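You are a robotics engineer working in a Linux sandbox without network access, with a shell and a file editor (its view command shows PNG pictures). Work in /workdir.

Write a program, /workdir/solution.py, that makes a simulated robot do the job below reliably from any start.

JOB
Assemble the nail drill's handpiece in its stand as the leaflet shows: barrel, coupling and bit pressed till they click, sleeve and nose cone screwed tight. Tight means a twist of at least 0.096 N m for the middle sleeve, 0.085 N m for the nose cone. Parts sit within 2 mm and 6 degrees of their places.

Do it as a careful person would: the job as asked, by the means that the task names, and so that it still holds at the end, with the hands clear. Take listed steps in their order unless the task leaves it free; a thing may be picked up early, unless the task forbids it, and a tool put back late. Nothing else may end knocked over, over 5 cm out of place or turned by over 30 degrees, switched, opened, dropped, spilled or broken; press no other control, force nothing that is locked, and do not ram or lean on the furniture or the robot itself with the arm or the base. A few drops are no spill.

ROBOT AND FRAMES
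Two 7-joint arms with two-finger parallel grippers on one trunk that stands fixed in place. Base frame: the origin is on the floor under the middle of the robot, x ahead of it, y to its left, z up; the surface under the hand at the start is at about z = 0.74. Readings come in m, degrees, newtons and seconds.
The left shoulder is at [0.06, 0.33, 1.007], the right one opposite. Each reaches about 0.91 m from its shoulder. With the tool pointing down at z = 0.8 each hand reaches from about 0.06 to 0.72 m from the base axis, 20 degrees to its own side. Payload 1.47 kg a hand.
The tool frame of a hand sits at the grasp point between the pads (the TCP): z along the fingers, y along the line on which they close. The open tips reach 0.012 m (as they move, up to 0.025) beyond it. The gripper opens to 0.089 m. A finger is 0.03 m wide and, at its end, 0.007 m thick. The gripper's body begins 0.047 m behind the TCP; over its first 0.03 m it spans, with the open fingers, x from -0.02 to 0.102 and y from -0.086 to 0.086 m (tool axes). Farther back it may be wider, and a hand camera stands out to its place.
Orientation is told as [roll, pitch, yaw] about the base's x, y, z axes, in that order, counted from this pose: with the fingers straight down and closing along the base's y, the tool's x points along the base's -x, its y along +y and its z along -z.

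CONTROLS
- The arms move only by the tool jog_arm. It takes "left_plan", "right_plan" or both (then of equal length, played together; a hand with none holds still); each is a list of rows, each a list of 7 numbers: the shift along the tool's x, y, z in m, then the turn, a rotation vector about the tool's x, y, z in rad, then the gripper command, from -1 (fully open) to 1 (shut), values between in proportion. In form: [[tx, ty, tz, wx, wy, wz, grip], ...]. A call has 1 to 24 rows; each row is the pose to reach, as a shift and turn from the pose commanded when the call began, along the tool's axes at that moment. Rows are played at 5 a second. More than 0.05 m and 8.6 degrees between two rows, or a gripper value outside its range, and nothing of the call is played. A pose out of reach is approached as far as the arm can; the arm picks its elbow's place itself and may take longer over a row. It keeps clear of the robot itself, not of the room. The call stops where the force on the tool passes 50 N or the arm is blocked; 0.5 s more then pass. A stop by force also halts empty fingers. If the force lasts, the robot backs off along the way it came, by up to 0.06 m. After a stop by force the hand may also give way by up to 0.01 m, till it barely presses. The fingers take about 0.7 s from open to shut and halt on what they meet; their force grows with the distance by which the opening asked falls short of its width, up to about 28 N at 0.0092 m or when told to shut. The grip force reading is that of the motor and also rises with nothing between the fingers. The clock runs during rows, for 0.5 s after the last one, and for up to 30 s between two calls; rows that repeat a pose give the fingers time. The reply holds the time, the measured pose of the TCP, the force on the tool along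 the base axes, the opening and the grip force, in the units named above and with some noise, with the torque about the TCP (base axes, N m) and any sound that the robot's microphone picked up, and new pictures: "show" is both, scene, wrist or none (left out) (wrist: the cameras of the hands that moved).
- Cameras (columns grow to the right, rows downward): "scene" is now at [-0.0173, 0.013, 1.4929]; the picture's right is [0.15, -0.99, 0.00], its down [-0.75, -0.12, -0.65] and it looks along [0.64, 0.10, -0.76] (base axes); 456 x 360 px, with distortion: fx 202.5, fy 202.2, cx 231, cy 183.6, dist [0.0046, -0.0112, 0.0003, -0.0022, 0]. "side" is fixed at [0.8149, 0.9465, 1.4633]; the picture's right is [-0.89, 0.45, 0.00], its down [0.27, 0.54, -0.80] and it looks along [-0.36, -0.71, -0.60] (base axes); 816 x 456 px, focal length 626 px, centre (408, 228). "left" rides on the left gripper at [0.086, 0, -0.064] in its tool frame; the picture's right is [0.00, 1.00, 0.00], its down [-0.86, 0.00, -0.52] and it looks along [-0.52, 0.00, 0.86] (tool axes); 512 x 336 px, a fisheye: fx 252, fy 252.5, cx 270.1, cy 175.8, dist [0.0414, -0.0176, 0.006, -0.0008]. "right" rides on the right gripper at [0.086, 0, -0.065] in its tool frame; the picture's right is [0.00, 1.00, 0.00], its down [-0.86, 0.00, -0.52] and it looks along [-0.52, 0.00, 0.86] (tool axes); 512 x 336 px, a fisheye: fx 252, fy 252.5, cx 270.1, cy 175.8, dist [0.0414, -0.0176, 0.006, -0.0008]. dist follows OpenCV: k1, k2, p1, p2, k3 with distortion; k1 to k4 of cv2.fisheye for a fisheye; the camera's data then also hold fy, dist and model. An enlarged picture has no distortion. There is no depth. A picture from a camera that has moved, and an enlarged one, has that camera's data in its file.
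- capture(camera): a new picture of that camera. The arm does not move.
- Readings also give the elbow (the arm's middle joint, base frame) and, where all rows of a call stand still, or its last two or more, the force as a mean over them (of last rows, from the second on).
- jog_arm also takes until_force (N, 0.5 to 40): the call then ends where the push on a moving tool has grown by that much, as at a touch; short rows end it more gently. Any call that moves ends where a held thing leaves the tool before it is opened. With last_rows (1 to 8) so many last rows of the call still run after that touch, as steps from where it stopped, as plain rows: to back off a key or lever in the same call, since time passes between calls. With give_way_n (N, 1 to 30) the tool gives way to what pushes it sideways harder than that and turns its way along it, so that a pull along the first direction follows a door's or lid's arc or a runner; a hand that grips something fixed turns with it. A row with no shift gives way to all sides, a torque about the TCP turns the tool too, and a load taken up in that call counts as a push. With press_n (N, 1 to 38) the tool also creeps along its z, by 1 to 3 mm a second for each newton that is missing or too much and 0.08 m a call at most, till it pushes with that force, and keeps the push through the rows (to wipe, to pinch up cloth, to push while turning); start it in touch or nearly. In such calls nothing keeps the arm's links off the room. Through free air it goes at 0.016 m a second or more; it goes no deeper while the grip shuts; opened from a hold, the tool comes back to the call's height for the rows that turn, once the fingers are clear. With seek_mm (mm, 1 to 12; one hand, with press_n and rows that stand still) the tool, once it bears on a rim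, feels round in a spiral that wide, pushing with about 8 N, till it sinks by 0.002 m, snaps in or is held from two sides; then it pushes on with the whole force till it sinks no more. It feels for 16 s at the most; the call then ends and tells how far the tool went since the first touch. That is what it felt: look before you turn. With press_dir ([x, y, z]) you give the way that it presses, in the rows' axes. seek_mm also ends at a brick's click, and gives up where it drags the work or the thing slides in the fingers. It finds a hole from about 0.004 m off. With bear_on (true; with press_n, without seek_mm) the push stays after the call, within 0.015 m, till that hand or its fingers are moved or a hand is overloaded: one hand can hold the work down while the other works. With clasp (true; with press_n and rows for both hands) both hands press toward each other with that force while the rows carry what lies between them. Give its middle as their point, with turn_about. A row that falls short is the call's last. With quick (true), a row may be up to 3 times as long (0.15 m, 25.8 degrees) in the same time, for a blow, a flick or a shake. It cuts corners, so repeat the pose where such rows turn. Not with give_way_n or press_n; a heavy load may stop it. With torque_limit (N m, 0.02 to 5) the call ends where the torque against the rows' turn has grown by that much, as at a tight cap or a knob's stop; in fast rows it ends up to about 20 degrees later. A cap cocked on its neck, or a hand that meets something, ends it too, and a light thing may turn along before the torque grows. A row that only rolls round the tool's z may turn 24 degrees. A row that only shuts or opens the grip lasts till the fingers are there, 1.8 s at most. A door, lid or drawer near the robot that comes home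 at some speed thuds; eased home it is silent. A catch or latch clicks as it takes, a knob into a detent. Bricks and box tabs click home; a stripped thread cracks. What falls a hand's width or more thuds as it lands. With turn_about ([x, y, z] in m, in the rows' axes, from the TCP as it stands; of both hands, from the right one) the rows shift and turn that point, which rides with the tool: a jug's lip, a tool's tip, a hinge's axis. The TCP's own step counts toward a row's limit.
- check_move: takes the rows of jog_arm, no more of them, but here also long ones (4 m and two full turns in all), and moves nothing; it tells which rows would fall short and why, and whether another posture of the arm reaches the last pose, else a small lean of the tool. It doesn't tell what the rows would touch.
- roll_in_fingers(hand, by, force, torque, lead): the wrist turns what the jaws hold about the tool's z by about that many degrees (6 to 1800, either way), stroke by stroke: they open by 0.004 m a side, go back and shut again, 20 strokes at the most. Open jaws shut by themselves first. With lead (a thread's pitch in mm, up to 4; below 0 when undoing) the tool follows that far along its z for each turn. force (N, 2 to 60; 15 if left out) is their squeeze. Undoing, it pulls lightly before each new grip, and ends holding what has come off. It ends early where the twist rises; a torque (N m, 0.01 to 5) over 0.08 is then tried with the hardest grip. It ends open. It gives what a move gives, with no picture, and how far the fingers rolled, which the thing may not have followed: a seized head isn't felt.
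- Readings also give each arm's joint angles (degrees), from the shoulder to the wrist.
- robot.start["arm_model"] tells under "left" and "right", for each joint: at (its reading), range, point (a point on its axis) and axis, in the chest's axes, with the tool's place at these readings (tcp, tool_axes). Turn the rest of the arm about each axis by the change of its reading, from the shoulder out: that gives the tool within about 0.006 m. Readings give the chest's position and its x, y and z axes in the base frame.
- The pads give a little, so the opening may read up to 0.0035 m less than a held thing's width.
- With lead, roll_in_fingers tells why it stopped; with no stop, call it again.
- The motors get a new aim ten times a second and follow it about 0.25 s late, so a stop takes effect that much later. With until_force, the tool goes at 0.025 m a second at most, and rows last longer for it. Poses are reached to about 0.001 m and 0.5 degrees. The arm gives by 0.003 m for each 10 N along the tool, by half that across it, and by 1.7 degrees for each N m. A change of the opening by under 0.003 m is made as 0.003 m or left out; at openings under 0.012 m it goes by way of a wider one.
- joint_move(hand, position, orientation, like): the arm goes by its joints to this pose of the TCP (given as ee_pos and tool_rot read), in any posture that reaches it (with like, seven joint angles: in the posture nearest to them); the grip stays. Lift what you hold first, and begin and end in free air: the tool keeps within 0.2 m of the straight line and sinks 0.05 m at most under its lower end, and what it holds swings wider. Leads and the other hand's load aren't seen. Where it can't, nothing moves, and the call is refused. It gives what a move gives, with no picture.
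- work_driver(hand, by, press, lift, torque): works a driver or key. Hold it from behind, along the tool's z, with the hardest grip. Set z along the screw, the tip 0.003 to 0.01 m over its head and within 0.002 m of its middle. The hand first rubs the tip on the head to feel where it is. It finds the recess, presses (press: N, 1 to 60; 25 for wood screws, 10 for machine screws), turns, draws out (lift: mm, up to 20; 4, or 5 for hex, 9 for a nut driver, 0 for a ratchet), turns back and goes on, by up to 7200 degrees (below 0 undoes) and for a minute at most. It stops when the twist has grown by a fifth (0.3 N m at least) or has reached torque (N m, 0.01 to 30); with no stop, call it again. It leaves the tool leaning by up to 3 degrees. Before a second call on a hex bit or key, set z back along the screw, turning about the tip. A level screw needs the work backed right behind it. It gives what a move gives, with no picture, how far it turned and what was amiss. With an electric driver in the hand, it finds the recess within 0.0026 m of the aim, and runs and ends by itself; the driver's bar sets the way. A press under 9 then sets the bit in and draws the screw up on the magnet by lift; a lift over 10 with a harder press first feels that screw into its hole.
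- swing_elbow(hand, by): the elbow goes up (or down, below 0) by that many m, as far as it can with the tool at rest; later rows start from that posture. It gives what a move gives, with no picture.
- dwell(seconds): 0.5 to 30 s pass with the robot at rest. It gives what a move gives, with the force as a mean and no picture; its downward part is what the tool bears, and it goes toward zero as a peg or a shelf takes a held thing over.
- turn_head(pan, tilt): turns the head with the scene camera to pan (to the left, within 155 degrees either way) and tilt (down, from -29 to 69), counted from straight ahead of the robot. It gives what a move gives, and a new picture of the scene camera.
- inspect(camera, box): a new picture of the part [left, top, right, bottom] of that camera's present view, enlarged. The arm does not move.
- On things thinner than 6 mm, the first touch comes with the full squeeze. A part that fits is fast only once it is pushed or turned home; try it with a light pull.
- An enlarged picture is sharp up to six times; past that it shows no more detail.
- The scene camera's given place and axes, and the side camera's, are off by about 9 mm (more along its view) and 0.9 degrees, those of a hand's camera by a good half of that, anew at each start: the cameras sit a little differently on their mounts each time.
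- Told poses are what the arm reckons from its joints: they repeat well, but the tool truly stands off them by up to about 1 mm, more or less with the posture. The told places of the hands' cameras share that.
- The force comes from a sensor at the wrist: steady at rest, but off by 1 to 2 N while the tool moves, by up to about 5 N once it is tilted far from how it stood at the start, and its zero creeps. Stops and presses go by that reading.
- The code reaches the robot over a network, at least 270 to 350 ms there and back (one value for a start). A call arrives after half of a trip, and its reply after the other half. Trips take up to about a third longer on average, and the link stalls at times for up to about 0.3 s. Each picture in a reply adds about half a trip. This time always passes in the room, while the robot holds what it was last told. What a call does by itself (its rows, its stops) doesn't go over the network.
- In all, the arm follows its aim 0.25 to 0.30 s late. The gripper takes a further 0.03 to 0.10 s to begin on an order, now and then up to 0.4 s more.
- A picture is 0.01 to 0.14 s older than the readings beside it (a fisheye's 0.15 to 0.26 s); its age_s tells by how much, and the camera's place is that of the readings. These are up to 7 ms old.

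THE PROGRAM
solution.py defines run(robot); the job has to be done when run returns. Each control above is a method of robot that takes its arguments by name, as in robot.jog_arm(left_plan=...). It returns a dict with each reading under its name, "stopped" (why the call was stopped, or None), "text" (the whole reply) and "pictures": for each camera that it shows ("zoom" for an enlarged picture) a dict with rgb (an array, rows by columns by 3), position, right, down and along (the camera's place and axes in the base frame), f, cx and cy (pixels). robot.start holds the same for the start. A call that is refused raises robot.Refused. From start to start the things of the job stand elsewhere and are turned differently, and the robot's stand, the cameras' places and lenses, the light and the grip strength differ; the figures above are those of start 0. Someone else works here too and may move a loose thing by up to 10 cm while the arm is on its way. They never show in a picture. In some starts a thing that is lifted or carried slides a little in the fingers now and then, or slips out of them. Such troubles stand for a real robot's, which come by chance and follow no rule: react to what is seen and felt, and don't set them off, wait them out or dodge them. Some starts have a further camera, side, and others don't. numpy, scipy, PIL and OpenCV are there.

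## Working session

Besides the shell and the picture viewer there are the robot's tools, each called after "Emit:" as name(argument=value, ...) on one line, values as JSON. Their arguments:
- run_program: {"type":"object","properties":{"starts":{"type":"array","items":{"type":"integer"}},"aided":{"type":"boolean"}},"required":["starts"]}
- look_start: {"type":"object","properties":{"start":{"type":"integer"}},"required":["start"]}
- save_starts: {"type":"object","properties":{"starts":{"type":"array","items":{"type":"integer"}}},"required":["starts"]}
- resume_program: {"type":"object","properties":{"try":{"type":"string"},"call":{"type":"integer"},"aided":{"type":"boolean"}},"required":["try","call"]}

Start 0 reads:
time: 0.0
left_ee_pos: [0.3374, 0.6184, 1.0979]
left_tool_rot: [0.0, 0.0, 0.0]
left_contact_force: [0.0, 0.0, 0.0]
left_moment: [0.0, 0.0, 0.0]
left_width: 0.0888
left_finger_force: 0.0
left_joint angles: [-54.9, -15.0, 7.5, 110.9, 2.0, 84.0, 132.1]
left_elbow: [0.0509, 0.305, 1.3032]
right_ee_pos: [0.4424, -0.1369, 1.0178]
right_tool_rot: [0.0, 0.0, 0.0]
right_contact_force: [0.0, 0.0, 0.0]
right_moment: [0.0, 0.0, 0.0]
right_width: 0.0888
right_finger_force: 0.0
right_joint angles: [57.2, -10.9, -28.1, 118.8, -5.4, 70.9, -148.7]
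right_elbow: [0.0751, -0.3519, 1.303]
chest position: [-0.0001, -0.0, 1.0069]
chest axes: [[1.0, 0.0004, 0.0], [-0.0004, 1.0, 0.0], [0.0, 0.0, 1.0]]
head pan, tilt: [8.7, 49.6]
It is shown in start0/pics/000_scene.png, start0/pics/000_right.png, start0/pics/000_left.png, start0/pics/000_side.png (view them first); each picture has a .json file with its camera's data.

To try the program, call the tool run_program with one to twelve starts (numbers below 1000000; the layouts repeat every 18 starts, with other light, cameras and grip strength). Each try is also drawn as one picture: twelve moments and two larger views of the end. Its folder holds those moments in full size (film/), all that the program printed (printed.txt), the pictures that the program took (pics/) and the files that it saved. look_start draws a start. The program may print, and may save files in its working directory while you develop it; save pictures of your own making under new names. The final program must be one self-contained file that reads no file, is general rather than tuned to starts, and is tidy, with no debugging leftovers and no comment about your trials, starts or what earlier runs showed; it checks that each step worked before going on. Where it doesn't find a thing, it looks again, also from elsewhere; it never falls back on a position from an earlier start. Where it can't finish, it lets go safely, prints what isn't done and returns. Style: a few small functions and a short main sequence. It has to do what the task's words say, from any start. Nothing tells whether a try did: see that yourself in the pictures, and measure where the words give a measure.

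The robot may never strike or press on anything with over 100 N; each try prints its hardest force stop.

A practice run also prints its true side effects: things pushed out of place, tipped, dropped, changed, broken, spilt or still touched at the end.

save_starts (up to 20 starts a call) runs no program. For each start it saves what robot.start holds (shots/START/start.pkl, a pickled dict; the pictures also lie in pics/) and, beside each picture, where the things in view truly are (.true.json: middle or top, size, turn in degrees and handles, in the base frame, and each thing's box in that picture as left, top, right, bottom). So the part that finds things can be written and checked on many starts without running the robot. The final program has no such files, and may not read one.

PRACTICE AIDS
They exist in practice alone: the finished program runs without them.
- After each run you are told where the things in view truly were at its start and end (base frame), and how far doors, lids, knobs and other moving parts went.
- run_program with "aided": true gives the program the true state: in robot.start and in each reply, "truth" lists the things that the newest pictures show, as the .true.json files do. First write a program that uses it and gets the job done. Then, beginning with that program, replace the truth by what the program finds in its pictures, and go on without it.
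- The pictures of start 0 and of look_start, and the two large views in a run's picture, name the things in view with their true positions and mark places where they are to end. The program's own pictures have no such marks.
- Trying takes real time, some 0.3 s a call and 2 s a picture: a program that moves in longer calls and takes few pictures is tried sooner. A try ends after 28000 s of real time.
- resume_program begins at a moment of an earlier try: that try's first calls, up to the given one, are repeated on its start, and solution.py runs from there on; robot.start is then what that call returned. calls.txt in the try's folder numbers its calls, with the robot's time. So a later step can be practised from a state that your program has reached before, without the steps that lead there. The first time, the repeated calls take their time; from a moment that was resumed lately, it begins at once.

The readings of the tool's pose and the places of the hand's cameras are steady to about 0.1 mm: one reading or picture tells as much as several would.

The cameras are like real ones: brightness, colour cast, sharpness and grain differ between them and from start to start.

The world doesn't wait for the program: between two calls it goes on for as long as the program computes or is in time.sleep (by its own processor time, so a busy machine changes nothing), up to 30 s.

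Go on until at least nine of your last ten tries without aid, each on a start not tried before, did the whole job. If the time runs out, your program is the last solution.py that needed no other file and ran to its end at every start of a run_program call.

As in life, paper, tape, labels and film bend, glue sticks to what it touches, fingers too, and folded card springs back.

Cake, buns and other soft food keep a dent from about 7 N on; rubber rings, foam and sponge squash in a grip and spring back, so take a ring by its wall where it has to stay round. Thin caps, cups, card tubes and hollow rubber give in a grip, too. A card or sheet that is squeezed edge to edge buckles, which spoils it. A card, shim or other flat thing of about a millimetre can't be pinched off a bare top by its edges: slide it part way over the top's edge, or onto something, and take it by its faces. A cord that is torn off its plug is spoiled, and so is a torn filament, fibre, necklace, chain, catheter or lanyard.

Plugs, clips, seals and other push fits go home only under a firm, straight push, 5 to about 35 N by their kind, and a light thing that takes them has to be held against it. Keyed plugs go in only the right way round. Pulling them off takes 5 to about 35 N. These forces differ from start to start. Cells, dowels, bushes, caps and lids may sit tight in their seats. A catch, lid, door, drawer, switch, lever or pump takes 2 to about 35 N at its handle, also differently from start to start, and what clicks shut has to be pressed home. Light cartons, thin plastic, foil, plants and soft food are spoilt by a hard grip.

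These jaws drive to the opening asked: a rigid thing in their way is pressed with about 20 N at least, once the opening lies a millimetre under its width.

```bash
cd /workdir; ls -laR . | head -60; cat start0/pics/*.json; nproc; free -g; python3 -V
```

```text
.:
total 16
drwxr-xr-x  4 agent agent 4096 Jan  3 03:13 .
drwxr-xr-x 22 root  root  4096 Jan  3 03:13 ..
drwxr-xr-x  2 agent agent 4096 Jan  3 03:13 pics
drwxr-xr-x  3 agent agent 4096 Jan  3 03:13 start0

./pics:
total 8
drwxr-xr-x 2 agent agent 4096 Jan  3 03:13 .
drwxr-xr-x 4 agent agent 4096 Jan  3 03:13 ..

./start0:
total 12
drwxr-xr-x 3 agent agent 4096 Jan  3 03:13 .
drwxr-xr-x 4 agent agent 4096 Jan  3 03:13 ..
drwxr-xr-x 2 agent agent 4096 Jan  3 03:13 pics

./start0/pics:
total 1380
drwxr-xr-x 2 agent agent   4096 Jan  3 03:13 .
drwxr-xr-x 3 agent agent   4096 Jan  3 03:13 ..
-rw-r--r-- 1 agent agent    269 Jan  1  1970 000_left.json
-rw-r--r-- 1 agent agent 242537 Jan  1  1970 000_left.png
-rw-r--r-- 1 agent agent    273 Jan  1  1970 000_right.json
-rw-r--r-- 1 agent agent 252655 Jan  1  1970 000_right.png
-rw-r--r-- 1 agent agent    277 Jan  1  1970 000_scene.json
-rw-r--r-- 1 agent agent 269349 Jan  1  1970 000_scene.png
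-rw-r--r-- 1 agent agent    196 Jan  1  1970 000_side.json
-rw-r--r-- 1 agent agent 618230 Jan  1  1970 000_side.png
{"position": [0.2516, 0.618, 1.1624], "right": [0.0015, 1.0, -0.0006], "down": [0.8565, -0.001, 0.516], "along": [0.516, -0.0012, -0.8565], "f": 252.0, "cx": 270.1, "cy": 175.8, "fy": 252.5, "dist": [0.0414, -0.0176, 0.006, -0.0008], "model": "fisheye", "age_s": 0.182}{"position": [0.3566, -0.137, 1.0826], "right": [0.0011, 1.0, -0.0002], "down": [0.8563, -0.0009, 0.5166], "along": [0.5166, -0.0008, -0.8563], "f": 252.0, "cx": 270.1, "cy": 175.8, "fy": 252.5, "dist": [0.0414, -0.0176, 0.006, -0.0008], "model": "fisheye", "age_s": 0.218}{"position": [-0.0173, 0.013, 1.4929], "right": [0.1521, -0.9884, 0.0], "down": [-0.7529, -0.1158, -0.6478], "along": [0.6403, 0.0985, -0.7618], "f": 202.5, "cx": 231.0, "cy": 183.6, "fy": 202.2, "dist": [0.0046, -0.0112, 0.0003, -0.0022, 0], "model": "radial", "age_s": 0.021}{"position": [0.8149, 0.9465, 1.4633], "right": [-0.8925, 0.4511, 0.0], "down": [0.2719, 0.538, -0.7979], "along": [-0.3599, -0.7121, -0.6028], "f": 626.4, "cx": 408.0, "cy": 228.0, "age_s": 0.08}2
               total        used        free      shared  buff/cache   available
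Mem:               3           0           3           0           0           3
Swap:              0           0           0
Python 3.13.15
```

View /workdir/start0/pics/000_scene.png

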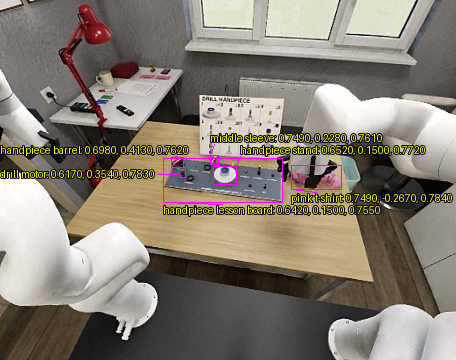

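View /workdir/start0/pics/000_right.png

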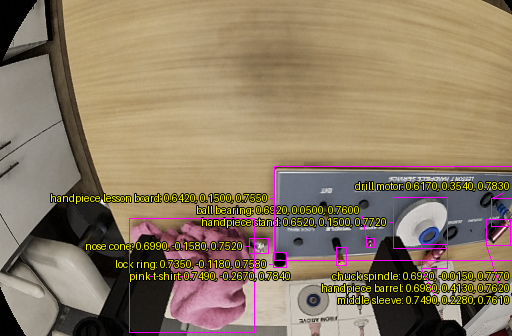

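View /workdir/start0/pics/000_left.png

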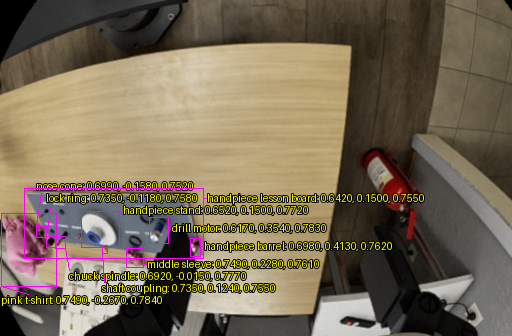

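View /workdir/start0/pics/000_side.png

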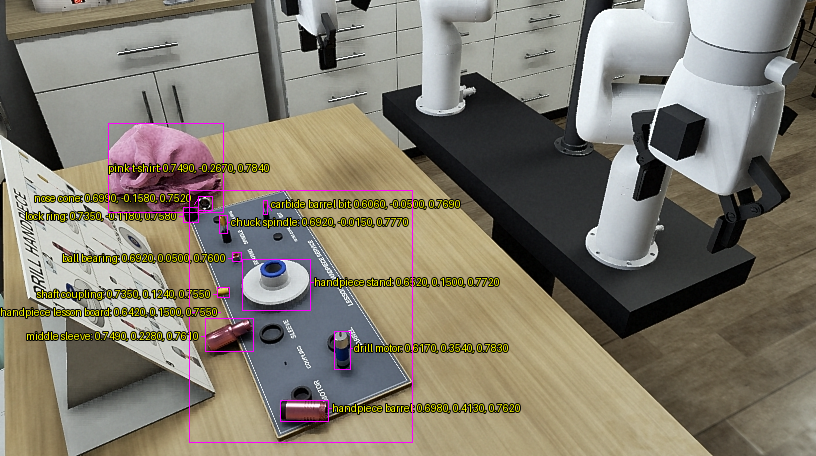

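Emit:
save_starts(starts=[0,1,2,3,4,5,6,7,8,9,10,11,12,13,14,15,16,17])

```text
shots/0: start.pkl, pics/000_scene.true.json, pics/000_right.true.json, pics/000_left.true.json, pics/000_side.true.json
shots/1: start.pkl, pics/000_scene.true.json, pics/000_right.true.json, pics/000_left.true.json, pics/000_side.true.json
shots/2: start.pkl, pics/000_scene.true.json, pics/000_right.true.json, pics/000_left.true.json, pics/000_side.true.json
shots/3: start.pkl, pics/000_scene.true.json, pics/000_right.true.json, pics/000_left.true.json, pics/000_side.true.json
shots/4: start.pkl, pics/000_scene.true.json, pics/000_right.true.json, pics/000_left.true.json, pics/000_side.true.json
shots/5: start.pkl, pics/000_scene.true.json, pics/000_right.true.json, pics/000_left.true.json, pics/000_side.true.json
shots/6: start.pkl, pics/000_scene.true.json, pics/000_right.true.json, pics/000_left.true.json, pics/000_side.true.json
shots/7: start.pkl, pics/000_scene.true.json, pics/000_right.true.json, pics/000_left.true.json, pics/000_side.true.json
shots/8: start.pkl, pics/000_scene.true.json, pics/000_right.true.json, pics/000_left.true.json, pics/000_side.true.json
shots/9: start.pkl, pics/000_scene.true.json, pics/000_right.true.json, pics/000_left.true.json, pics/000_side.true.json
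shots/10: start.pkl, pics/000_scene.true.json, pics/000_right.true.json, pics/000_left.true.json, pics/000_side.true.json
shots/11: start.pkl, pics/000_scene.true.json, pics/000_right.true.json, pics/000_left.true.json, pics/000_side.true.json
shots/12: start.pkl, pics/000_scene.true.json, pics/000_right.true.json, pics/000_left.true.json, pics/000_side.true.json
shots/13: start.pkl, pics/000_scene.true.json, pics/000_right.true.json, pics/000_left.true.json, pics/000_side.true.json
shots/14: start.pkl, pics/000_scene.true.json, pics/000_right.true.json, pics/000_left.true.json, pics/000_side.true.json
shots/15: start.pkl, pics/000_scene.true.json, pics/000_right.true.json, pics/000_left.true.json, pics/000_side.true.json
shots/16: start.pkl, pics/000_scene.true.json, pics/000_right.true.json, pics/000_left.true.json, pics/000_side.true.json
shots/17: start.pkl, pics/000_scene.true.json, pics/000_right.true.json, pics/000_left.true.json, pics/000_side.true.json
```

```bash
cd /workdir; ls -R shots | head -40; cat shots/0/pics/*side.true.json; python3 -c "
import pickle
d=pickle.load(open('shots/0/start.pkl','rb'))
for k,v in d.items():
    if k=='pictures':
        for c,p in v.items(): print(c,{a:(b if a!='rgb' else b.shape) for a,b in p.items()})
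    else: print(k,v)
"; pip list 2>/dev/null
```

```text
shots:
0
1
10
11
12
13
14
15
16
17
2
3
4
5
6
7
8
9

shots/0:
pics
start.pkl

shots/0/pics:
000_left.json
000_left.png
000_left.true.json
000_right.json
000_right.png
000_right.true.json
000_scene.json
000_scene.png
000_scene.true.json
000_side.json
000_side.png
000_side.true.json

shots/1:
pics
{"time_s": 0.0, "things": [{"name": "handpiece stand", "centre": [0.652, 0.15, 0.772], "size": [0.11, 0.11, 0.046], "yaw": -90.0, "tilt": 0, "foot_top_z": [0.749, 0.795], "box": [242, 259, 310, 310]}, {"name": "drill motor", "centre": [0.617, 0.354, 0.783], "size": [0.019, 0.019, 0.069], "yaw": -39.0, "tilt": 0, "foot_top_z": [0.749, 0.818], "box": [334, 331, 350, 369]}, {"name": "ball bearing", "centre": [0.692, 0.05, 0.76], "size": [0.014, 0.013, 0.008], "yaw": -90.0, "tilt": 0, "foot_top_z": [0.756, 0.764], "box": [232, 252, 241, 261]}, {"name": "chuck spindle", "centre": [0.692, -0.015, 0.777], "size": [0.011, 0.011, 0.056], "yaw": -90.0, "tilt": 0, "foot_top_z": [0.749, 0.805], "box": [219, 215, 227, 233]}, {"name": "lock ring", "centre": [0.735, -0.118, 0.758], "size": [0.025, 0.025, 0.018], "yaw": -78.0, "tilt": 0, "foot_top_z": [0.749, 0.767], "box": [183, 207, 198, 222]}, {"name": "handpiece barrel", "centre": [0.698, 0.413, 0.762], "size": [0.026, 0.026, 0.06], "yaw": -119.0, "tilt": 90, "foot_top_z": [0.747, 0.777], "box": [280, 400, 328, 421]}, {"name": "shaft coupling", "centre": [0.735, 0.124, 0.755], "size": [0.012, 0.012, 0.018], "yaw": -99.0, "tilt": 90, "foot_top_z": [0.748, 0.762], "box": [217, 287, 229, 297]}, {"name": "middle sleeve", "centre": [0.749, 0.228, 0.761], "size": [0.027, 0.027, 0.066], "yaw": -5.0, "tilt": 76, "foot_top_z": [0.74, 0.782], "box": [205, 318, 253, 351]}, {"name": "nose cone", "centre":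 [0.699, -0.158, 0.752], "size": [0.025, 0.025, 0.029], "yaw": 168.0, "tilt": 107, "foot_top_z": [0.732, 0.771], "box": [198, 196, 212, 210]}, {"name": "carbide barrel bit", "centre": [0.606, -0.05, 0.769], "size": [0.007, 0.006, 0.04], "yaw": -90.0, "tilt": 3, "foot_top_z": [0.749, 0.789], "box": [263, 200, 267, 214]}, {"name": "pink t-shirt", "centre": [0.749, -0.267, 0.784], "corners": [[0.659, -0.196, 0.743], [0.684, -0.415, 0.747], [0.834, -0.368, 0.742], [0.812, -0.191, 0.801]], "top_z": 0.884, "own_corners": [[0.655, -0.275, 0.743], [0.759, -0.249, 0.742], [0.668, -0.396, 0.752], [0.68, -0.208, 0.741]], "lies_open": 0.12, "neck": [0.859, -0.299, 0.745], "box": [108, 123, 223, 212]}, {"name": "handpiece lesson board", "centre": [0.642, 0.15, 0.755], "size": [0.56, 0.2, 0.031], "yaw": -90.0, "tilt": 0, "foot_top_z": [0.74, 0.771], "box": [189, 190, 412, 442]}]}stopped None
text time: 0.0
left_ee_pos: [0.3374, 0.6184, 1.0979]
left_tool_rot: [0.0, 0.0, 0.0]
left_contact_force: [0.0, 0.0, 0.0]
left_moment: [0.0, 0.0, 0.0]
left_width: 0.0888
left_finger_force: 0.0
left_joint angles: [-54.9, -15.0, 7.5, 110.9, 2.0, 84.0, 132.1]
left_elbow: [0.0509, 0.305, 1.3032]
right_ee_pos: [0.4424, -0.1369, 1.0178]
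right_tool_rot: [0.0, 0.0, 0.0]
right_contact_force: [0.0, 0.0, 0.0]
right_moment: [0.0, 0.0, 0.0]
right_width: 0.0888
right_finger_force: 0.0
right_joint angles: [57.2, -10.9, -28.1, 118.8, -5.4, 70.9, -148.7]
right_elbow: [0.0751, -0.3519, 1.303]
chest position: [-0.0001, -0.0, 1.0069]
chest axes: [[1.0, 0.0004, 0.0], [-0.0004, 1.0, 0.0], [0.0, 0.0, 1.0]]
head pan, tilt: [8.7, 49.6]
time 0.0
left_ee_pos [0.3374, 0.6184, 1.0979]
left_tool_rot [0.0, 0.0, 0.0]
left_contact_force [0.0, 0.0, 0.0]
left_moment [0.0, 0.0, 0.0]
left_width 0.0888
left_finger_force 0.0
left_joint angles [-54.9, -15.0, 7.5, 110.9, 2.0, 84.0, 132.1]
left_elbow [0.0509, 0.305, 1.3032]
right_ee_pos [0.4424, -0.1369, 1.0178]
right_tool_rot [0.0, 0.0, 0.0]
right_contact_force [0.0, 0.0, 0.0]
right_moment [0.0, 0.0, 0.0]
right_width 0.0888
right_finger_force 0.0
right_joint angles [57.2, -10.9, -28.1, 118.8, -5.4, 70.9, -148.7]
right_elbow [0.0751, -0.3519, 1.303]
chest position [-0.0001, -0.0, 1.0069]
chest axes [[1.0, 0.0004, 0.0], [-0.0004, 1.0, 0.0], [0.0, 0.0, 1.0]]
head pan, tilt [8.7, 49.6]
scene {'position': array([-0.0173,  0.013 ,  1.4929]), 'right': array([ 0.1521, -0.9884,  0.    ]), 'down': array([-0.7529, -0.1158, -0.6478]), 'along': array([ 0.6403,  0.0985, -0.7618]), 'f': 202.5, 'cx': 231.0, 'cy': 183.6, 'fy': 202.2, 'dist': array([ 0.0046, -0.0112,  0.0003, -0.0022,  0.    ]), 'model': 'radial', 'age_s': 0.021, 'rgb': (360, 456, 3)}
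right {'position': array([ 0.3566, -0.137 ,  1.0826]), 'right': array([ 1.1e-03,  1.0e+00, -2.0e-04]), 'down': array([ 0.8563, -0.0009,  0.5166]), 'along': array([ 5.166e-01, -8.000e-04, -8.563e-01]), 'f': 252.0, 'cx': 270.1, 'cy': 175.8, 'fy': 252.5, 'dist': array([ 0.0414, -0.0176,  0.006 , -0.0008]), 'model': 'fisheye', 'age_s': 0.218, 'rgb': (336, 512, 3)}
left {'position': array([0.2516, 0.618 , 1.1624]), 'right': array([ 1.5e-03,  1.0e+00, -6.0e-04]), 'down': array([ 0.8565, -0.001 ,  0.516 ]), 'along': array([ 0.516 , -0.0012, -0.8565]), 'f': 252.0, 'cx': 270.1, 'cy': 175.8, 'fy': 252.5, 'dist': array([ 0.0414, -0.0176,  0.006 , -0.0008]), 'model': 'fisheye', 'age_s': 0.182, 'rgb': (336, 512, 3)}
side {'position': array([0.8149, 0.9465, 1.4633]), 'right': array([-0.8925,  0.4511,  0.    ]), 'down': array([ 0.2719,  0.538 , -0.7979]), 'along': array([-0.3599, -0.7121, -0.6028]), 'f': 626.4, 'cx': 408.0, 'cy': 228.0, 'age_s': 0.08, 'rgb': (456, 816, 3)}
arm_model {'left': {'at': [-54.95, -15.0, 7.51, 110.89, 1.95, 84.01, 132.1], 'range': [[-175.0, 175.0], [-116.0, 118.0], [-175.0, 175.0], [-3.0, 181.0], [-175.0, 175.0], [-95.0, 178.0], [-175.0, 175.0]], 'point': [[0.06, 0.33, 0.0], [0.06, 0.33, 0.0], [0.0165, 0.2679, 0.283], [0.0509, 0.3051, 0.2965], [0.2867, 0.5621, 0.3377], [0.2867, 0.5621, 0.3377], [0.3376, 0.6185, 0.2406]], 'axis': [[0.0, 0.0, -1.0], [-0.8186, 0.5743, 0.0], [0.1486, 0.2119, -0.9659], [-0.7391, 0.6727, 0.0338], [-0.6668, -0.7379, 0.1047], [-0.742, 0.6705, -0.0001], [0.0002, 0.0004, 1.0]], 'slides': [False, False, False, False, False, False, False], 'tcp': [0.3376, 0.6184, 0.0908], 'tool_axes': [[-1.0, 0.0, 0.0002], [0.0, 1.0, -0.0004], [-0.0002, -0.0004, -1.0]]}, 'right': {'at': [57.18, -10.92, -28.06, 118.82, -5.42, 70.91, -148.69], 'range': [[-175.0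, 175.0], [-116.0, 118.0], [-175.0, 175.0], [-3.0, 181.0], [-175.0, 175.0], [-95.0, 178.0], [-175.0, 175.0]], 'point': [[0.06, -0.33, 0.0], [0.06, -0.33, 0.0], [0.0299, -0.3767, 0.2877], [0.0753, -0.3518, 0.2965], [0.3772, -0.1766, 0.2575], [0.3772, -0.1766, 0.2575], [0.4421, -0.1371, 0.1605]], 'axis': [[0.0, 0.0, 1.0], [-0.8404, 0.542, 0.0], [-0.1027, -0.1592, 0.9819], [-0.4913, 0.8664, 0.0891], [0.8073, 0.4914, -0.3268], [-0.52, 0.8542, -0.0001], [0.0003, 0.0001, -1.0]], 'slides': [False, False, False, False, False, False, False], 'tcp': [0.4421, -0.1371, 0.0107], 'tool_axes': [[-1.0, -0.0003, -0.0003], [-0.0003, 1.0, 0.0001], [0.0003, 0.0001, -1.0]]}}
```

```bash
cd /workdir; cat > summ.py <<'E'
import json,glob,pickle,sys
for s in sorted(map(int,__import__('os').listdir('shots'))):
    if len(sys.argv)>1 and str(s) not in sys.argv[1:]: continue
    T={}
    for f in glob.glob(f'shots/{s}/pics/*.true.json'):
        for t in json.load(open(f))['things']: T[t['name']]=t
    d=pickle.load(open(f'shots/{s}/start.pkl','rb'))
    print('==',s,d['left_ee_pos'],d['right_ee_pos'],d['head pan, tilt'],d['chest position'],d['chest axes'][0])
    for n in sorted(T):
        t=T[n]; print('  ',n,t['centre'],t.get('size'),t.get('yaw'),t.get('tilt'),t.get('foot_top_z'))
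E
python3 summ.py; python3 -m pip list 2>/dev/null; python3 -c "
import numpy,scipy,cv2,PIL;print(numpy.__version__,scipy.__version__,cv2.__version__,PIL.__version__)
import importlib
for m in ['torch','sklearn','matplotlib','numba','mujoco','jax','skimage']:
    try: importlib.import_module(m); print(m,'ok')
    except Exception as e: print(m,'no')
"; which gcc g++ cc clang
```

```text
== 0 [0.3374, 0.6184, 1.0979] [0.4424, -0.1369, 1.0178] [8.7, 49.6] [-0.0001, -0.0, 1.0069] [1.0, 0.0004, 0.0]
   ball bearing [0.692, 0.05, 0.76] [0.014, 0.013, 0.008] -90.0 0 [0.756, 0.764]
   carbide barrel bit [0.606, -0.05, 0.769] [0.007, 0.006, 0.04] -90.0 3 [0.749, 0.789]
   chuck spindle [0.692, -0.015, 0.777] [0.011, 0.011, 0.056] -90.0 0 [0.749, 0.805]
   drill motor [0.617, 0.354, 0.783] [0.019, 0.019, 0.069] -39.0 0 [0.749, 0.818]
   handpiece barrel [0.698, 0.413, 0.762] [0.026, 0.026, 0.06] -119.0 90 [0.747, 0.777]
   handpiece lesson board [0.642, 0.15, 0.755] [0.56, 0.2, 0.031] -90.0 0 [0.74, 0.771]
   handpiece stand [0.652, 0.15, 0.772] [0.11, 0.11, 0.046] -90.0 0 [0.749, 0.795]
   lock ring [0.735, -0.118, 0.758] [0.025, 0.025, 0.018] -78.0 0 [0.749, 0.767]
   middle sleeve [0.749, 0.228, 0.761] [0.027, 0.027, 0.066] -5.0 76 [0.74, 0.782]
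   nose cone [0.699, -0.158, 0.752] [0.025, 0.025, 0.029] 168.0 107 [0.732, 0.771]
   pink t-shirt [0.749, -0.267, 0.784] None None None None
   shaft coupling [0.735, 0.124, 0.755] [0.012, 0.012, 0.018] -99.0 90 [0.748, 0.762]
== 1 [0.4513, 0.1031, 1.0396] [0.4094, -0.2154, 1.1004] [1.9, 51.7] [0.0002, 0.0001, 1.007] [1.0, 0.0004, 0.0]
   ball bearing [0.652, -0.153, 0.76] [0.014, 0.013, 0.008] -90.0 0 [0.756, 0.764]
   carbide barrel bit [0.566, -0.253, 0.769] [0.007, 0.006, 0.04] -90.0 3 [0.749, 0.789]
   chuck spindle [0.652, -0.218, 0.777] [0.011, 0.011, 0.056] -90.0 0 [0.749, 0.805]
   drill motor [0.687, 0.243, 0.774] [0.019, 0.019, 0.069] 158.0 0 [0.74, 0.809]
   handpiece barrel [0.638, 0.285, 0.753] [0.026, 0.026, 0.06] 66.0 90 [0.74, 0.766]
   handpiece lesson board [0.603, -0.053, 0.755] [0.56, 0.2, 0.031] -90.0 0 [0.74, 0.771]
   handpiece stand [0.663, -0.071, 0.772] [0.11, 0.11, 0.046] 0.0 0 [0.749, 0.795]
   lock ring [0.52, -0.078, 0.758] [0.025, 0.025, 0.018] -144.0 0 [0.749, 0.767]
   middle sleeve [0.609, 0.057, 0.763] [0.027, 0.027, 0.066] -47.0 90 [0.748, 0.777]
   nose cone [0.435, -0.159, 0.751] [0.025, 0.025, 0.029] -82.0 107 [0.733, 0.77]
   shaft coupling [0.73, 0.013, 0.746] [0.012, 0.012, 0.018] 35.0 90 [0.739, 0.753]
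== 2 [0.4621, 0.6541, 1.0681] [0.4306, -0.1702, 1.0594] [3.4, 52.9] [-0.0001, 0.0003, 1.007] [1.0, 0.0004, 0.0]
   ball bearing [0.642, -0.1, 0.76] [0.014, 0.013, 0.008] -90.0 0 [0.756, 0.764]
   chuck spindle [0.642, -0.165, 0.777] [0.011, 0.011, 0.056] -90.0 0 [0.749, 0.805]
   drill motor [0.619, 0.225, 0.783] [0.019, 0.019, 0.069] -112.0 0 [0.749, 0.818]
   handpiece barrel [0.631, 0.323, 0.753] [0.026, 0.026, 0.06] -16.0 90 [0.74, 0.766]
   handpiece lesson board [0.592, 0.0, 0.755] [0.56, 0.2, 0.031] -90.0 0 [0.74, 0.771]
   handpiece stand [0.602, 0.0, 0.772] [0.11, 0.11, 0.046] -90.0 0 [0.749, 0.795]
   lock ring [0.508, -0.165, 0.758] [0.025, 0.025, 0.018] 18.0 0 [0.749, 0.767]
   middle sleeve [0.71, 0.077, 0.753] [0.027, 0.027, 0.066] 11.0 90 [0.739, 0.768]
   nose cone [0.51, -0.017, 0.763] [0.025, 0.025, 0.029] 140.0 0 [0.749, 0.778]
   shaft coupling [0.705, 0.022, 0.749] [0.012, 0.012, 0.018] 15.0 0 [0.74, 0.758]
== 3 [0.4285, 0.1751, 1.0786] [0.4264, -0.1798, 1.0791] [10.5, 49.7] [0.0, 0.0002, 1.0069] [1.0, 0.0004, 0.0]
   ball bearing [0.642, -0.05, 0.76] [0.014, 0.013, 0.008] -90.0 0 [0.756, 0.764]
   carbide barrel bit [0.556, -0.15, 0.769] [0.007, 0.006, 0.04] -90.0 3 [0.749, 0.789]
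   chuck spindle [0.642, -0.115, 0.777] [0.011, 0.011, 0.056] -90.0 0 [0.749, 0.805]
   drill motor [0.667, 0.329, 0.783] [0.019, 0.019, 0.069] 143.0 0 [0.749, 0.818]
   handpiece barrel [0.544, 0.398, 0.753] [0.026, 0.026, 0.06] 150.0 90 [0.735, 0.771]
   handpiece lesson board [0.592, 0.05, 0.755] [0.56, 0.2, 0.031] -90.0 0 [0.74, 0.771]
   handpiece stand [0.596, 0.09, 0.772] [0.11, 0.11, 0.046] -17.0 0 [0.749, 0.795]
   lock ring [0.583, -0.238, 0.754] [0.025, 0.025, 0.018] 37.0 33 [0.737, 0.771]
   middle sleeve [0.737, 0.113, 0.753] [0.027, 0.027, 0.066] 14.0 90 [0.736, 0.77]
   nose cone [0.674, -0.182, 0.763] [0.025, 0.025, 0.029] 34.0 0 [0.749, 0.778]
   pink t-shirt [0.699, -0.367, 0.784] None None None None
   shaft coupling [0.601, 0.273, 0.755] [0.012, 0.012, 0.018] 90.0 90 [0.747, 0.763]
== 4 [0.4532, 0.6643, 1.0664] [0.4108, -0.2134, 1.0725] [0.9, 51.7] [-0.0, -0.0, 1.0069] [1.0, 0.0004, 0.0]
   ball bearing [0.642, -0.1, 0.76] [0.014, 0.013, 0.008] -90.0 0 [0.756, 0.764]
   carbide barrel bit [0.556, -0.2, 0.769] [0.007, 0.006, 0.04] -90.0 3 [0.749, 0.789]
   chuck spindle [0.642, -0.165, 0.777] [0.011, 0.011, 0.056] -90.0 0 [0.749, 0.805]
   drill motor [0.673, 0.331, 0.774] [0.019, 0.019, 0.069] 31.0 0 [0.74, 0.809]
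   handpiece barrel [0.668, 0.277, 0.762] [0.026, 0.026, 0.06] -139.0 91 [0.745, 0.778]
   handpiece lesson board [0.592, 0.0, 0.755] [0.56, 0.2, 0.031] -90.0 0 [0.74, 0.771]
   handpiece stand [0.63, -0.005, 0.772] [0.11, 0.11, 0.046] -14.0 0 [0.749, 0.795]
   lock ring [0.62, -0.29, 0.754] [0.025, 0.025, 0.018] 91.0 28 [0.74, 0.767]
   middle sleeve [0.601, 0.224, 0.762] [0.027, 0.027, 0.066] 150.0 90 [0.745, 0.779]
   nose cone [0.505, 0.035, 0.763] [0.025, 0.025, 0.029] -122.0 0 [0.749, 0.778]
   shaft coupling [0.706, 0.19, 0.746] [0.012, 0.012, 0.018] -162.0 90 [0.74, 0.752]
== 5 [0.4556, 0.0809, 1.0204] [0.41, -0.2146, 1.0306] [-13.9, 41.0] [0.0, 0.0, 1.007] [1.0, 0.0004, 0.0]
   ball bearing [0.643, -0.099, 0.76] [0.014, 0.013, 0.008] -89.0 1 [0.755, 0.764]
   carbide barrel bit [0.559, -0.199, 0.769] [0.007, 0.006, 0.04] -89.0 4 [0.749, 0.789]
   chuck spindle [0.643, -0.164, 0.777] [0.011, 0.011, 0.056] -90.0 0 [0.749, 0.805]
   drill motor [0.548, 0.19, 0.783] [0.019, 0.019, 0.069] 145.0 0 [0.749, 0.818]
   handpiece barrel [0.79, 0.264, 0.753] [0.026, 0.026, 0.06] -10.0 90 [0.737, 0.769]
   handpiece lesson board [0.592, 0.001, 0.755] [0.56, 0.2, 0.031] -90.0 0 [0.74, 0.771]
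   handpiece stand [0.618, 0.033, 0.772] [0.11, 0.11, 0.046] 17.0 0 [0.749, 0.795]
   leaflet [0.849, 0.012, 0.873] [0.42, 0.193, 0.265] -90.0 0 [0.74, 1.005]
   lock ring [0.639, -0.276, 0.758] [0.025, 0.025, 0.018] 98.0 0 [0.749, 0.767]
   middle sleeve [0.679, 0.172, 0.763] [0.027, 0.027, 0.066] -73.0 90 [0.745, 0.78]
   nose cone [0.572, -0.169, 0.763] [0.025, 0.025, 0.029] 165.0 0 [0.749, 0.778]
   pink t-shirt [0.699, -0.417, 0.784] None None None None
   shaft coupling [0.588, -0.075, 0.755] [0.012, 0.012, 0.018] 174.0 90 [0.748, 0.762]
== 6 [0.4237, 0.1865, 1.0296] [0.3625, -0.1472, 1.0989] [8.5, 49.6] [0.0, 0.0001, 1.0071] [1.0, 0.0004, 0.0]
   ball bearing [0.642, 0.0, 0.76] [0.014, 0.013, 0.008] -90.0 0 [0.756, 0.764]
   carbide barrel bit [0.556, -0.1, 0.769] [0.007, 0.006, 0.04] -90.0 3 [0.749, 0.789]
   chuck spindle [0.642, -0.065, 0.777] [0.011, 0.011, 0.056] -90.0 0 [0.749, 0.805]
   drill motor [0.685, 0.341, 0.783] [0.019, 0.019, 0.069] -26.0 0 [0.749, 0.818]
   handpiece barrel [0.597, 0.369, 0.762] [0.026, 0.026, 0.06] 13.0 91 [0.745, 0.778]
   handpiece lesson board [0.592, 0.1, 0.755] [0.56, 0.2, 0.031] -90.0 0 [0.74, 0.771]
   handpiece stand [0.602, 0.1, 0.772] [0.11, 0.11, 0.046] -90.0 0 [0.749, 0.795]
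   lock ring [0.509, 0.005, 0.758] [0.025, 0.025, 0.018] -91.0 0 [0.749, 0.767]
   middle sleeve [0.716, 0.167, 0.754] [0.027, 0.027, 0.066] 14.0 90 [0.735, 0.772]
   nose cone [0.726, -0.145, 0.751] [0.025, 0.025, 0.029] -40.0 107 [0.733, 0.77]
   shaft coupling [0.715, 0.08, 0.746] [0.012, 0.012, 0.018] 26.0 90 [0.74, 0.752]
== 7 [0.3321, 0.624, 1.094] [0.4282, -0.1765, 1.0781] [2.4, 37.6] [-0.0002, 0.0001, 1.0069] [1.0, 0.0004, 0.0]
   ball bearing [0.642, -0.05, 0.76] [0.014, 0.013, 0.008] -90.0 0 [0.756, 0.764]
   carbide barrel bit [0.556, -0.15, 0.769] [0.007, 0.006, 0.04] -90.0 3 [0.749, 0.789]
   chuck spindle [0.642, -0.115, 0.777] [0.011, 0.011, 0.056] -90.0 0 [0.749, 0.805]
   drill motor [0.542, 0.307, 0.783] [0.019, 0.019, 0.069] 3.0 0 [0.749, 0.818]
   handpiece barrel [0.658, 0.351, 0.753] [0.026, 0.026, 0.06] 13.0 90 [0.74, 0.766]
   handpiece lesson board [0.592, 0.05, 0.755] [0.56, 0.2, 0.031] -90.0 0 [0.74, 0.771]
   handpiece stand [0.602, 0.05, 0.772] [0.11, 0.11, 0.046] -90.0 0 [0.749, 0.795]
   lock ring [0.535, -0.12, 0.758] [0.025, 0.025, 0.018] 6.0 0 [0.749, 0.767]
   middle sleeve [0.618, 0.241, 0.763] [0.027, 0.027, 0.066] -86.0 90 [0.744, 0.781]
   nose cone [0.577, 0.19, 0.763] [0.025, 0.025, 0.029] -147.0 0 [0.749, 0.778]
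   pink t-shirt [0.699, -0.367, 0.784] None None None None
   shaft coupling [0.707, 0.149, 0.746] [0.012, 0.012, 0.018] -95.0 90 [0.74, 0.752]
== 8 [0.4496, 0.6676, 1.0424] [0.3669, -0.1354, 1.1004] [11.6, 50.8] [0.0001, -0.0001, 1.0069] [1.0, 0.0004, 0.0]
   ball bearing [0.692, -0.05, 0.76] [0.014, 0.013, 0.008] -90.0 0 [0.756, 0.764]
   carbide barrel bit [0.606, -0.15, 0.769] [0.007, 0.006, 0.04] -90.0 3 [0.749, 0.789]
   chuck spindle [0.692, -0.115, 0.777] [0.011, 0.011, 0.056] -90.0 0 [0.749, 0.805]
   drill motor [0.769, 0.372, 0.774] [0.019, 0.019, 0.069] -132.0 0 [0.74, 0.809]
   handpiece barrel [0.637, 0.328, 0.762] [0.026, 0.026, 0.06] -111.0 91 [0.746, 0.778]
   handpiece stand [0.652, 0.05, 0.772] [0.11, 0.11, 0.046] -90.0 0 [0.749, 0.795]
   lock ring [0.591, -0.098, 0.758] [0.025, 0.025, 0.018] 143.0 0 [0.749, 0.767]
   middle sleeve [0.649, 0.17, 0.763] [0.027, 0.027, 0.066] -39.0 90 [0.743, 0.782]
   nose cone [0.608, -0.043, 0.763] [0.025, 0.025, 0.029] 113.0 0 [0.749, 0.778]
   shaft coupling [0.649, -0.055, 0.755] [0.012, 0.012, 0.018] -65.0 90 [0.747, 0.763]
== 9 [0.4464, 0.1234, 1.0336] [0.422, -0.2523, 1.0928] [6.5, 50.1] [-0.0, -0.0003, 1.0068] [1.0, 0.0004, 0.0]
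   ball bearing [0.649, -0.098, 0.76] [0.014, 0.013, 0.008] -89.0 0 [0.756, 0.764]
   carbide barrel bit [0.564, -0.199, 0.769] [0.007, 0.006, 0.04] -89.0 3 [0.749, 0.789]
   chuck spindle [0.649, -0.163, 0.777] [0.011, 0.011, 0.056] -89.0 0 [0.749, 0.805]
   drill motor [0.613, 0.349, 0.774] [0.019, 0.019, 0.069] -151.0 0 [0.74, 0.809]
   handpiece barrel [0.54, 0.2, 0.762] [0.026, 0.026, 0.06] 96.0 90 [0.744, 0.78]
   handpiece lesson board [0.598, 0.002, 0.755] [0.56, 0.2, 0.031] -89.0 0 [0.74, 0.771]
   handpiece stand [0.608, 0.002, 0.772] [0.11, 0.11, 0.046] -89.0 0 [0.749, 0.795]
   lock ring [0.52, -0.095, 0.758] [0.025, 0.025, 0.018] -14.0 0 [0.749, 0.767]
   middle sleeve [0.683, 0.168, 0.763] [0.027, 0.027, 0.066] -79.0 90 [0.748, 0.777]
   nose cone [0.533, -0.178, 0.763] [0.025, 0.025, 0.029] -166.0 0 [0.749, 0.778]
   pink t-shirt [0.699, -0.417, 0.784] None None None None
   shaft coupling [0.622, 0.139, 0.755] [0.012, 0.012, 0.018] -138.0 90 [0.748, 0.762]
== 10 [0.4484, 0.1137, 1.0253] [0.4173, -0.2014, 1.087] [8.9, 40.4] [0.0001, 0.0, 1.0071] [1.0, 0.0004, 0.0]
   ball bearing [0.642, -0.1, 0.76] [0.014, 0.013, 0.008] -90.0 0 [0.756, 0.764]
   carbide barrel bit [0.556, -0.2, 0.769] [0.007, 0.006, 0.04] -90.0 3 [0.749, 0.789]
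   chuck spindle [0.642, -0.165, 0.777] [0.011, 0.011, 0.056] -90.0 0 [0.749, 0.805]
   drill motor [0.603, 0.226, 0.783] [0.019, 0.019, 0.069] 144.0 0 [0.749, 0.818]
   handpiece barrel [0.705, 0.356, 0.753] [0.026, 0.026, 0.06] -100.0 90 [0.735, 0.771]
   handpiece lesson board [0.592, 0.0, 0.755] [0.56, 0.2, 0.031] -90.0 0 [0.74, 0.771]
   handpiece stand [0.602, 0.0, 0.772] [0.11, 0.11, 0.046] -90.0 0 [0.749, 0.795]
   leaflet [0.85, 0.084, 0.873] [0.42, 0.193, 0.265] -94.0 0 [0.74, 1.005]
   lock ring [0.687, -0.237, 0.758] [0.025, 0.025, 0.018] -131.0 0 [0.749, 0.767]
   middle sleeve [0.611, 0.136, 0.763] [0.027, 0.027, 0.066] -103.0 90 [0.744, 0.781]
   nose cone [0.66, -0.31, 0.752] [0.025, 0.025, 0.029] -3.0 107 [0.732, 0.772]
   shaft coupling [0.706, 0.204, 0.746] [0.012, 0.012, 0.018] -74.0 90 [0.74, 0.752]
== 11 [0.3869, 0.0593, 1.0558] [0.3858, -0.2544, 1.0624] [-4.3, 48.6] [-0.0, 0.0, 1.0072] [1.0, 0.0004, 0.0]
   ball bearing [0.642, -0.15, 0.76] [0.014, 0.013, 0.008] -90.0 0 [0.756, 0.764]
   carbide barrel bit [0.556, -0.25, 0.769] [0.007, 0.006, 0.04] -90.0 3 [0.749, 0.789]
   chuck spindle [0.642, -0.215, 0.777] [0.011, 0.011, 0.056] -90.0 0 [0.749, 0.805]
   drill motor [0.596, 0.269, 0.774] [0.019, 0.019, 0.069] 41.0 0 [0.74, 0.809]
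   handpiece barrel [0.764, 0.16, 0.753] [0.026, 0.026, 0.06] 141.0 90 [0.737, 0.77]
   handpiece lesson board [0.592, -0.05, 0.755] [0.56, 0.2, 0.031] -90.0 0 [0.74, 0.771]
   handpiece stand [0.634, -0.057, 0.772] [0.11, 0.11, 0.046] -115.0 0 [0.749, 0.795]
   lock ring [0.634, -0.317, 0.758] [0.025, 0.025, 0.018] 20.0 0 [0.749, 0.767]
   middle sleeve [0.597, 0.101, 0.763] [0.027, 0.027, 0.066] 162.0 90 [0.749, 0.776]
   nose cone [0.528, -0.234, 0.763] [0.025, 0.025, 0.029] 95.0 0 [0.749, 0.778]
   shaft coupling [0.71, 0.077, 0.746] [0.012, 0.012, 0.018] -142.0 90 [0.74, 0.752]
== 12 [0.4335, 0.1613, 1.0112] [0.3896, -0.2505, 1.104] [0.3, 41.6] [0.0001, -0.0, 1.007] [1.0, 0.0004, 0.0]
   ball bearing [0.692, -0.15, 0.76] [0.014, 0.013, 0.008] -90.0 0 [0.756, 0.764]
   carbide barrel bit [0.606, -0.25, 0.769] [0.007, 0.006, 0.04] -90.0 3 [0.749, 0.789]
   chuck spindle [0.692, -0.215, 0.777] [0.011, 0.011, 0.056] -90.0 0 [0.749, 0.805]
   drill motor [0.789, 0.231, 0.774] [0.019, 0.019, 0.069] 155.0 0 [0.74, 0.809]
   handpiece barrel [0.587, 0.156, 0.762] [0.026, 0.026, 0.06] 79.0 90 [0.747, 0.777]
   handpiece lesson board [0.642, -0.05, 0.755] [0.56, 0.2, 0.031] -90.0 0 [0.74, 0.771]
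   handpiece stand [0.684, -0.054, 0.772] [0.11, 0.11, 0.046] -165.0 0 [0.749, 0.795]
   lock ring [0.612, -0.159, 0.758] [0.025, 0.025, 0.018] 58.0 0 [0.749, 0.767]
   middle sleeve [0.767, 0.091, 0.754] [0.027, 0.027, 0.066] 2.0 90 [0.735, 0.773]
   nose cone [0.529, -0.196, 0.754] [0.025, 0.025, 0.029] -28.0 0 [0.74, 0.769]
   shaft coupling [0.667, 0.149, 0.755] [0.012, 0.012, 0.018] -108.0 90 [0.748, 0.762]
== 13 [0.3907, 0.2477, 1.0768] [0.3731, -0.1195, 1.0934] [4.1, 49.5] [-0.0002, -0.0001, 1.0071] [1.0, 0.0004, 0.0]
   ball bearing [0.692, 0.0, 0.76] [0.014, 0.013, 0.008] -90.0 0 [0.756, 0.764]
   carbide barrel bit [0.606, -0.1, 0.769] [0.007, 0.006, 0.04] -90.0 3 [0.749, 0.789]
   chuck spindle [0.692, -0.065, 0.777] [0.011, 0.011, 0.056] -90.0 0 [0.749, 0.805]
   drill motor [0.631, 0.298, 0.783] [0.019, 0.019, 0.069] -26.0 0 [0.749, 0.818]
   handpiece barrel [0.722, 0.491, 0.753] [0.026, 0.026, 0.06] 62.0 90 [0.737, 0.769]
   handpiece lesson board [0.642, 0.1, 0.755] [0.56, 0.2, 0.031] -90.0 0 [0.74, 0.771]
   handpiece stand [0.691, 0.126, 0.772] [0.11, 0.11, 0.046] -162.0 0 [0.749, 0.795]
   lock ring [0.66, -0.127, 0.758] [0.025, 0.025, 0.018] -177.0 0 [0.749, 0.767]
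   middle sleeve [0.739, -0.072, 0.762] [0.027, 0.027, 0.066] 59.0 90 [0.745, 0.779]
   nose cone [0.555, 0.192, 0.763] [0.025, 0.025, 0.029] 178.0 0 [0.749, 0.778]
   shaft coupling [0.644, 0.027, 0.755] [0.012, 0.012, 0.018] -167.0 90 [0.748, 0.762]
== 14 [0.4189, 0.1971, 1.0631] [0.4251, -0.1845, 1.0092] [-4.3, 46.7] [-0.0001, -0.0001, 1.0069] [1.0, 0.0004, 0.0]
   ball bearing [0.642, 0.0, 0.76] [0.014, 0.013, 0.008] -90.0 0 [0.756, 0.764]
   carbide barrel bit [0.556, -0.1, 0.769] [0.007, 0.006, 0.04] -90.0 3 [0.749, 0.789]
   chuck spindle [0.642, -0.065, 0.777] [0.011, 0.011, 0.056] -90.0 0 [0.749, 0.805]
   drill motor [0.589, 0.45, 0.774] [0.019, 0.019, 0.069] 92.0 0 [0.74, 0.809]
   handpiece barrel [0.555, 0.373, 0.762] [0.026, 0.026, 0.06] 72.0 90 [0.746, 0.778]
   handpiece lesson board [0.592, 0.1, 0.755] [0.56, 0.2, 0.031] -90.0 0 [0.74, 0.771]
   handpiece stand [0.61, 0.105, 0.772] [0.11, 0.11, 0.046] -108.0 0 [0.749, 0.795]
   lock ring [0.621, -0.189, 0.754] [0.025, 0.025, 0.018] 39.0 32 [0.737, 0.771]
   middle sleeve [0.671, 0.22, 0.763] [0.027, 0.027, 0.066] 177.0 90 [0.744, 0.782]
   nose cone [0.515, -0.042, 0.763] [0.025, 0.025, 0.029] 28.0 0 [0.749, 0.778]
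   pink t-shirt [0.699, -0.317, 0.784] None None None None
   shaft coupling [0.707, 0.156, 0.746] [0.012, 0.012, 0.018] -46.0 90 [0.74, 0.752]
== 15 [0.432, 0.1654, 1.006] [0.3656, -0.1399, 1.0915] [6.0, 39.0] [-0.0, -0.0001, 1.007] [1.0, 0.0004, 0.0]
   ball bearing [0.638, -0.087, 0.76] [0.014, 0.013, 0.008] -90.0 0 [0.756, 0.764]
   carbide barrel bit [0.552, -0.188, 0.769] [0.007, 0.006, 0.04] -90.0 3 [0.749, 0.789]
   chuck spindle [0.638, -0.152, 0.777] [0.011, 0.011, 0.056] -90.0 0 [0.749, 0.805]
   drill motor [0.616, 0.284, 0.783] [0.019, 0.019, 0.069] -46.0 0 [0.749, 0.818]
   handpiece barrel [0.735, 0.268, 0.753] [0.026, 0.026, 0.06] 176.0 90 [0.738, 0.769]
   handpiece lesson board [0.588, 0.012, 0.755] [0.56, 0.2, 0.031] -90.0 0 [0.74, 0.771]
   handpiece stand [0.598, 0.012, 0.772] [0.11, 0.11, 0.046] -90.0 0 [0.749, 0.795]
   lock ring [0.537, -0.088, 0.758] [0.025, 0.025, 0.018] 148.0 0 [0.749, 0.767]
   middle sleeve [0.724, 0.127, 0.754] [0.027, 0.027, 0.066] -145.0 90 [0.735, 0.772]
   nose cone [0.521, 0.178, 0.763] [0.025, 0.025, 0.029] -162.0 0 [0.749, 0.778]
   shaft coupling [0.675, -0.011, 0.755] [0.012, 0.012, 0.018] -158.0 90 [0.748, 0.762]
== 16 [0.3677, 0.135, 1.0929] [0.3531, -0.1694, 1.1001] [3.3, 51.0] [-0.0, -0.0, 1.0071] [1.0, 0.0, 0.0]
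   ball bearing [0.642, -0.1, 0.76] [0.014, 0.013, 0.008] -90.0 0 [0.756, 0.764]
   carbide barrel bit [0.556, -0.2, 0.769] [0.007, 0.006, 0.04] -90.0 3 [0.749, 0.789]
   chuck spindle [0.642, -0.165, 0.777] [0.011, 0.011, 0.056] -90.0 0 [0.749, 0.805]
   drill motor [0.602, 0.364, 0.774] [0.019, 0.019, 0.069] 121.0 0 [0.74, 0.809]
   handpiece barrel [0.619, 0.268, 0.762] [0.026, 0.026, 0.06] -104.0 90 [0.745, 0.779]
   handpiece lesson board [0.592, 0.0, 0.755] [0.56, 0.2, 0.031] -90.0 0 [0.74, 0.771]
   handpiece stand [0.602, 0.0, 0.772] [0.11, 0.11, 0.046] -90.0 0 [0.749, 0.795]
   lock ring [0.678, -0.246, 0.758] [0.025, 0.025, 0.018] 178.0 0 [0.749, 0.767]
   middle sleeve [0.707, 0.113, 0.758] [0.027, 0.027, 0.066] -33.0 107 [0.732, 0.784]
   nose cone [0.455, 0.144, 0.751] [0.025, 0.025, 0.029] -36.0 107 [0.733, 0.77]
   shaft coupling [0.682, 0.216, 0.755] [0.012, 0.012, 0.018] 130.0 90 [0.748, 0.762]
== 17 [0.4255, 0.1818, 1.0597] [0.4064, -0.2229, 1.0683] [0.9, 47.3] [-0.0001, 0.0, 1.0069] [1.0, 0.0004, 0.0]
   ball bearing [0.711, -0.101, 0.76] [0.014, 0.013, 0.008] -90.0 0 [0.756, 0.764]
   carbide barrel bit [0.625, -0.201, 0.769] [0.007, 0.006, 0.04] -90.0 3 [0.749, 0.789]
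   chuck spindle [0.711, -0.166, 0.777] [0.011, 0.011, 0.056] -90.0 0 [0.749, 0.805]
   drill motor [0.752, 0.292, 0.774] [0.019, 0.019, 0.069] 107.0 0 [0.74, 0.809]
   handpiece barrel [0.63, 0.242, 0.762] [0.026, 0.026, 0.06] -76.0 90 [0.744, 0.78]
   handpiece lesson board [0.661, -0.001, 0.755] [0.56, 0.2, 0.031] -90.0 0 [0.74, 0.771]
   handpiece stand [0.671, -0.001, 0.772] [0.11, 0.11, 0.046] -90.0 0 [0.749, 0.795]
   lock ring [0.578, -0.028, 0.758] [0.025, 0.025, 0.018] -1.0 0 [0.749, 0.767]
   middle sleeve [0.674, 0.123, 0.763] [0.027, 0.027, 0.066] -88.0 90 [0.743, 0.782]
   nose cone [0.582, -0.075, 0.763] [0.025, 0.025, 0.029] 162.0 0 [0.749, 0.778]
   shaft coupling [0.661, 0.079, 0.755] [0.012, 0.012, 0.018] -48.0 90 [0.748, 0.762]
2.3.5 1.16.1 4.12.0 12.3.0
torch no
sklearn no
matplotlib no
numba no
mujoco ok
jax no
skimage nowhich: no gcc in (/usr/local/sbin:/usr/local/bin:/usr/sbin:/usr/bin:/sbin:/bin)
which: no g++ in (/usr/local/sbin:/usr/local/bin:/usr/sbin:/usr/bin:/sbin:/bin)
which: no cc in (/usr/local/sbin:/usr/local/bin:/usr/sbin:/usr/bin:/sbin:/bin)
which: no clang in (/usr/local/sbin:/usr/local/bin:/usr/sbin:/usr/bin:/sbin:/bin)
```

```bash
cd /workdir; cat > solution.py <<'E'
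import numpy as np
def run(robot):
    for box in ([195,92,290,165],[195,92,245,130],[240,92,290,130],[195,125,245,163],[240,125,290,163]):
        r=robot.inspect(camera='scene',box=box)
        print({k:(v if k!='rgb' else v.shape) for k,v in r['pictures']['zoom'].items()})
    r=robot.joint_move(hand='right',position=[0.55,-0.1,1.0],orientation=[0,0,0])
    print(r['text'])
    r=robot.capture(camera='right')
    r=robot.joint_move(hand='right',position=[0.62,0.10,0.95],orientation=[0,-20,0])
    print(r['text'])
    r=robot.capture(camera='right')
    print(r['text'])
E
```

```text
(no output)
```

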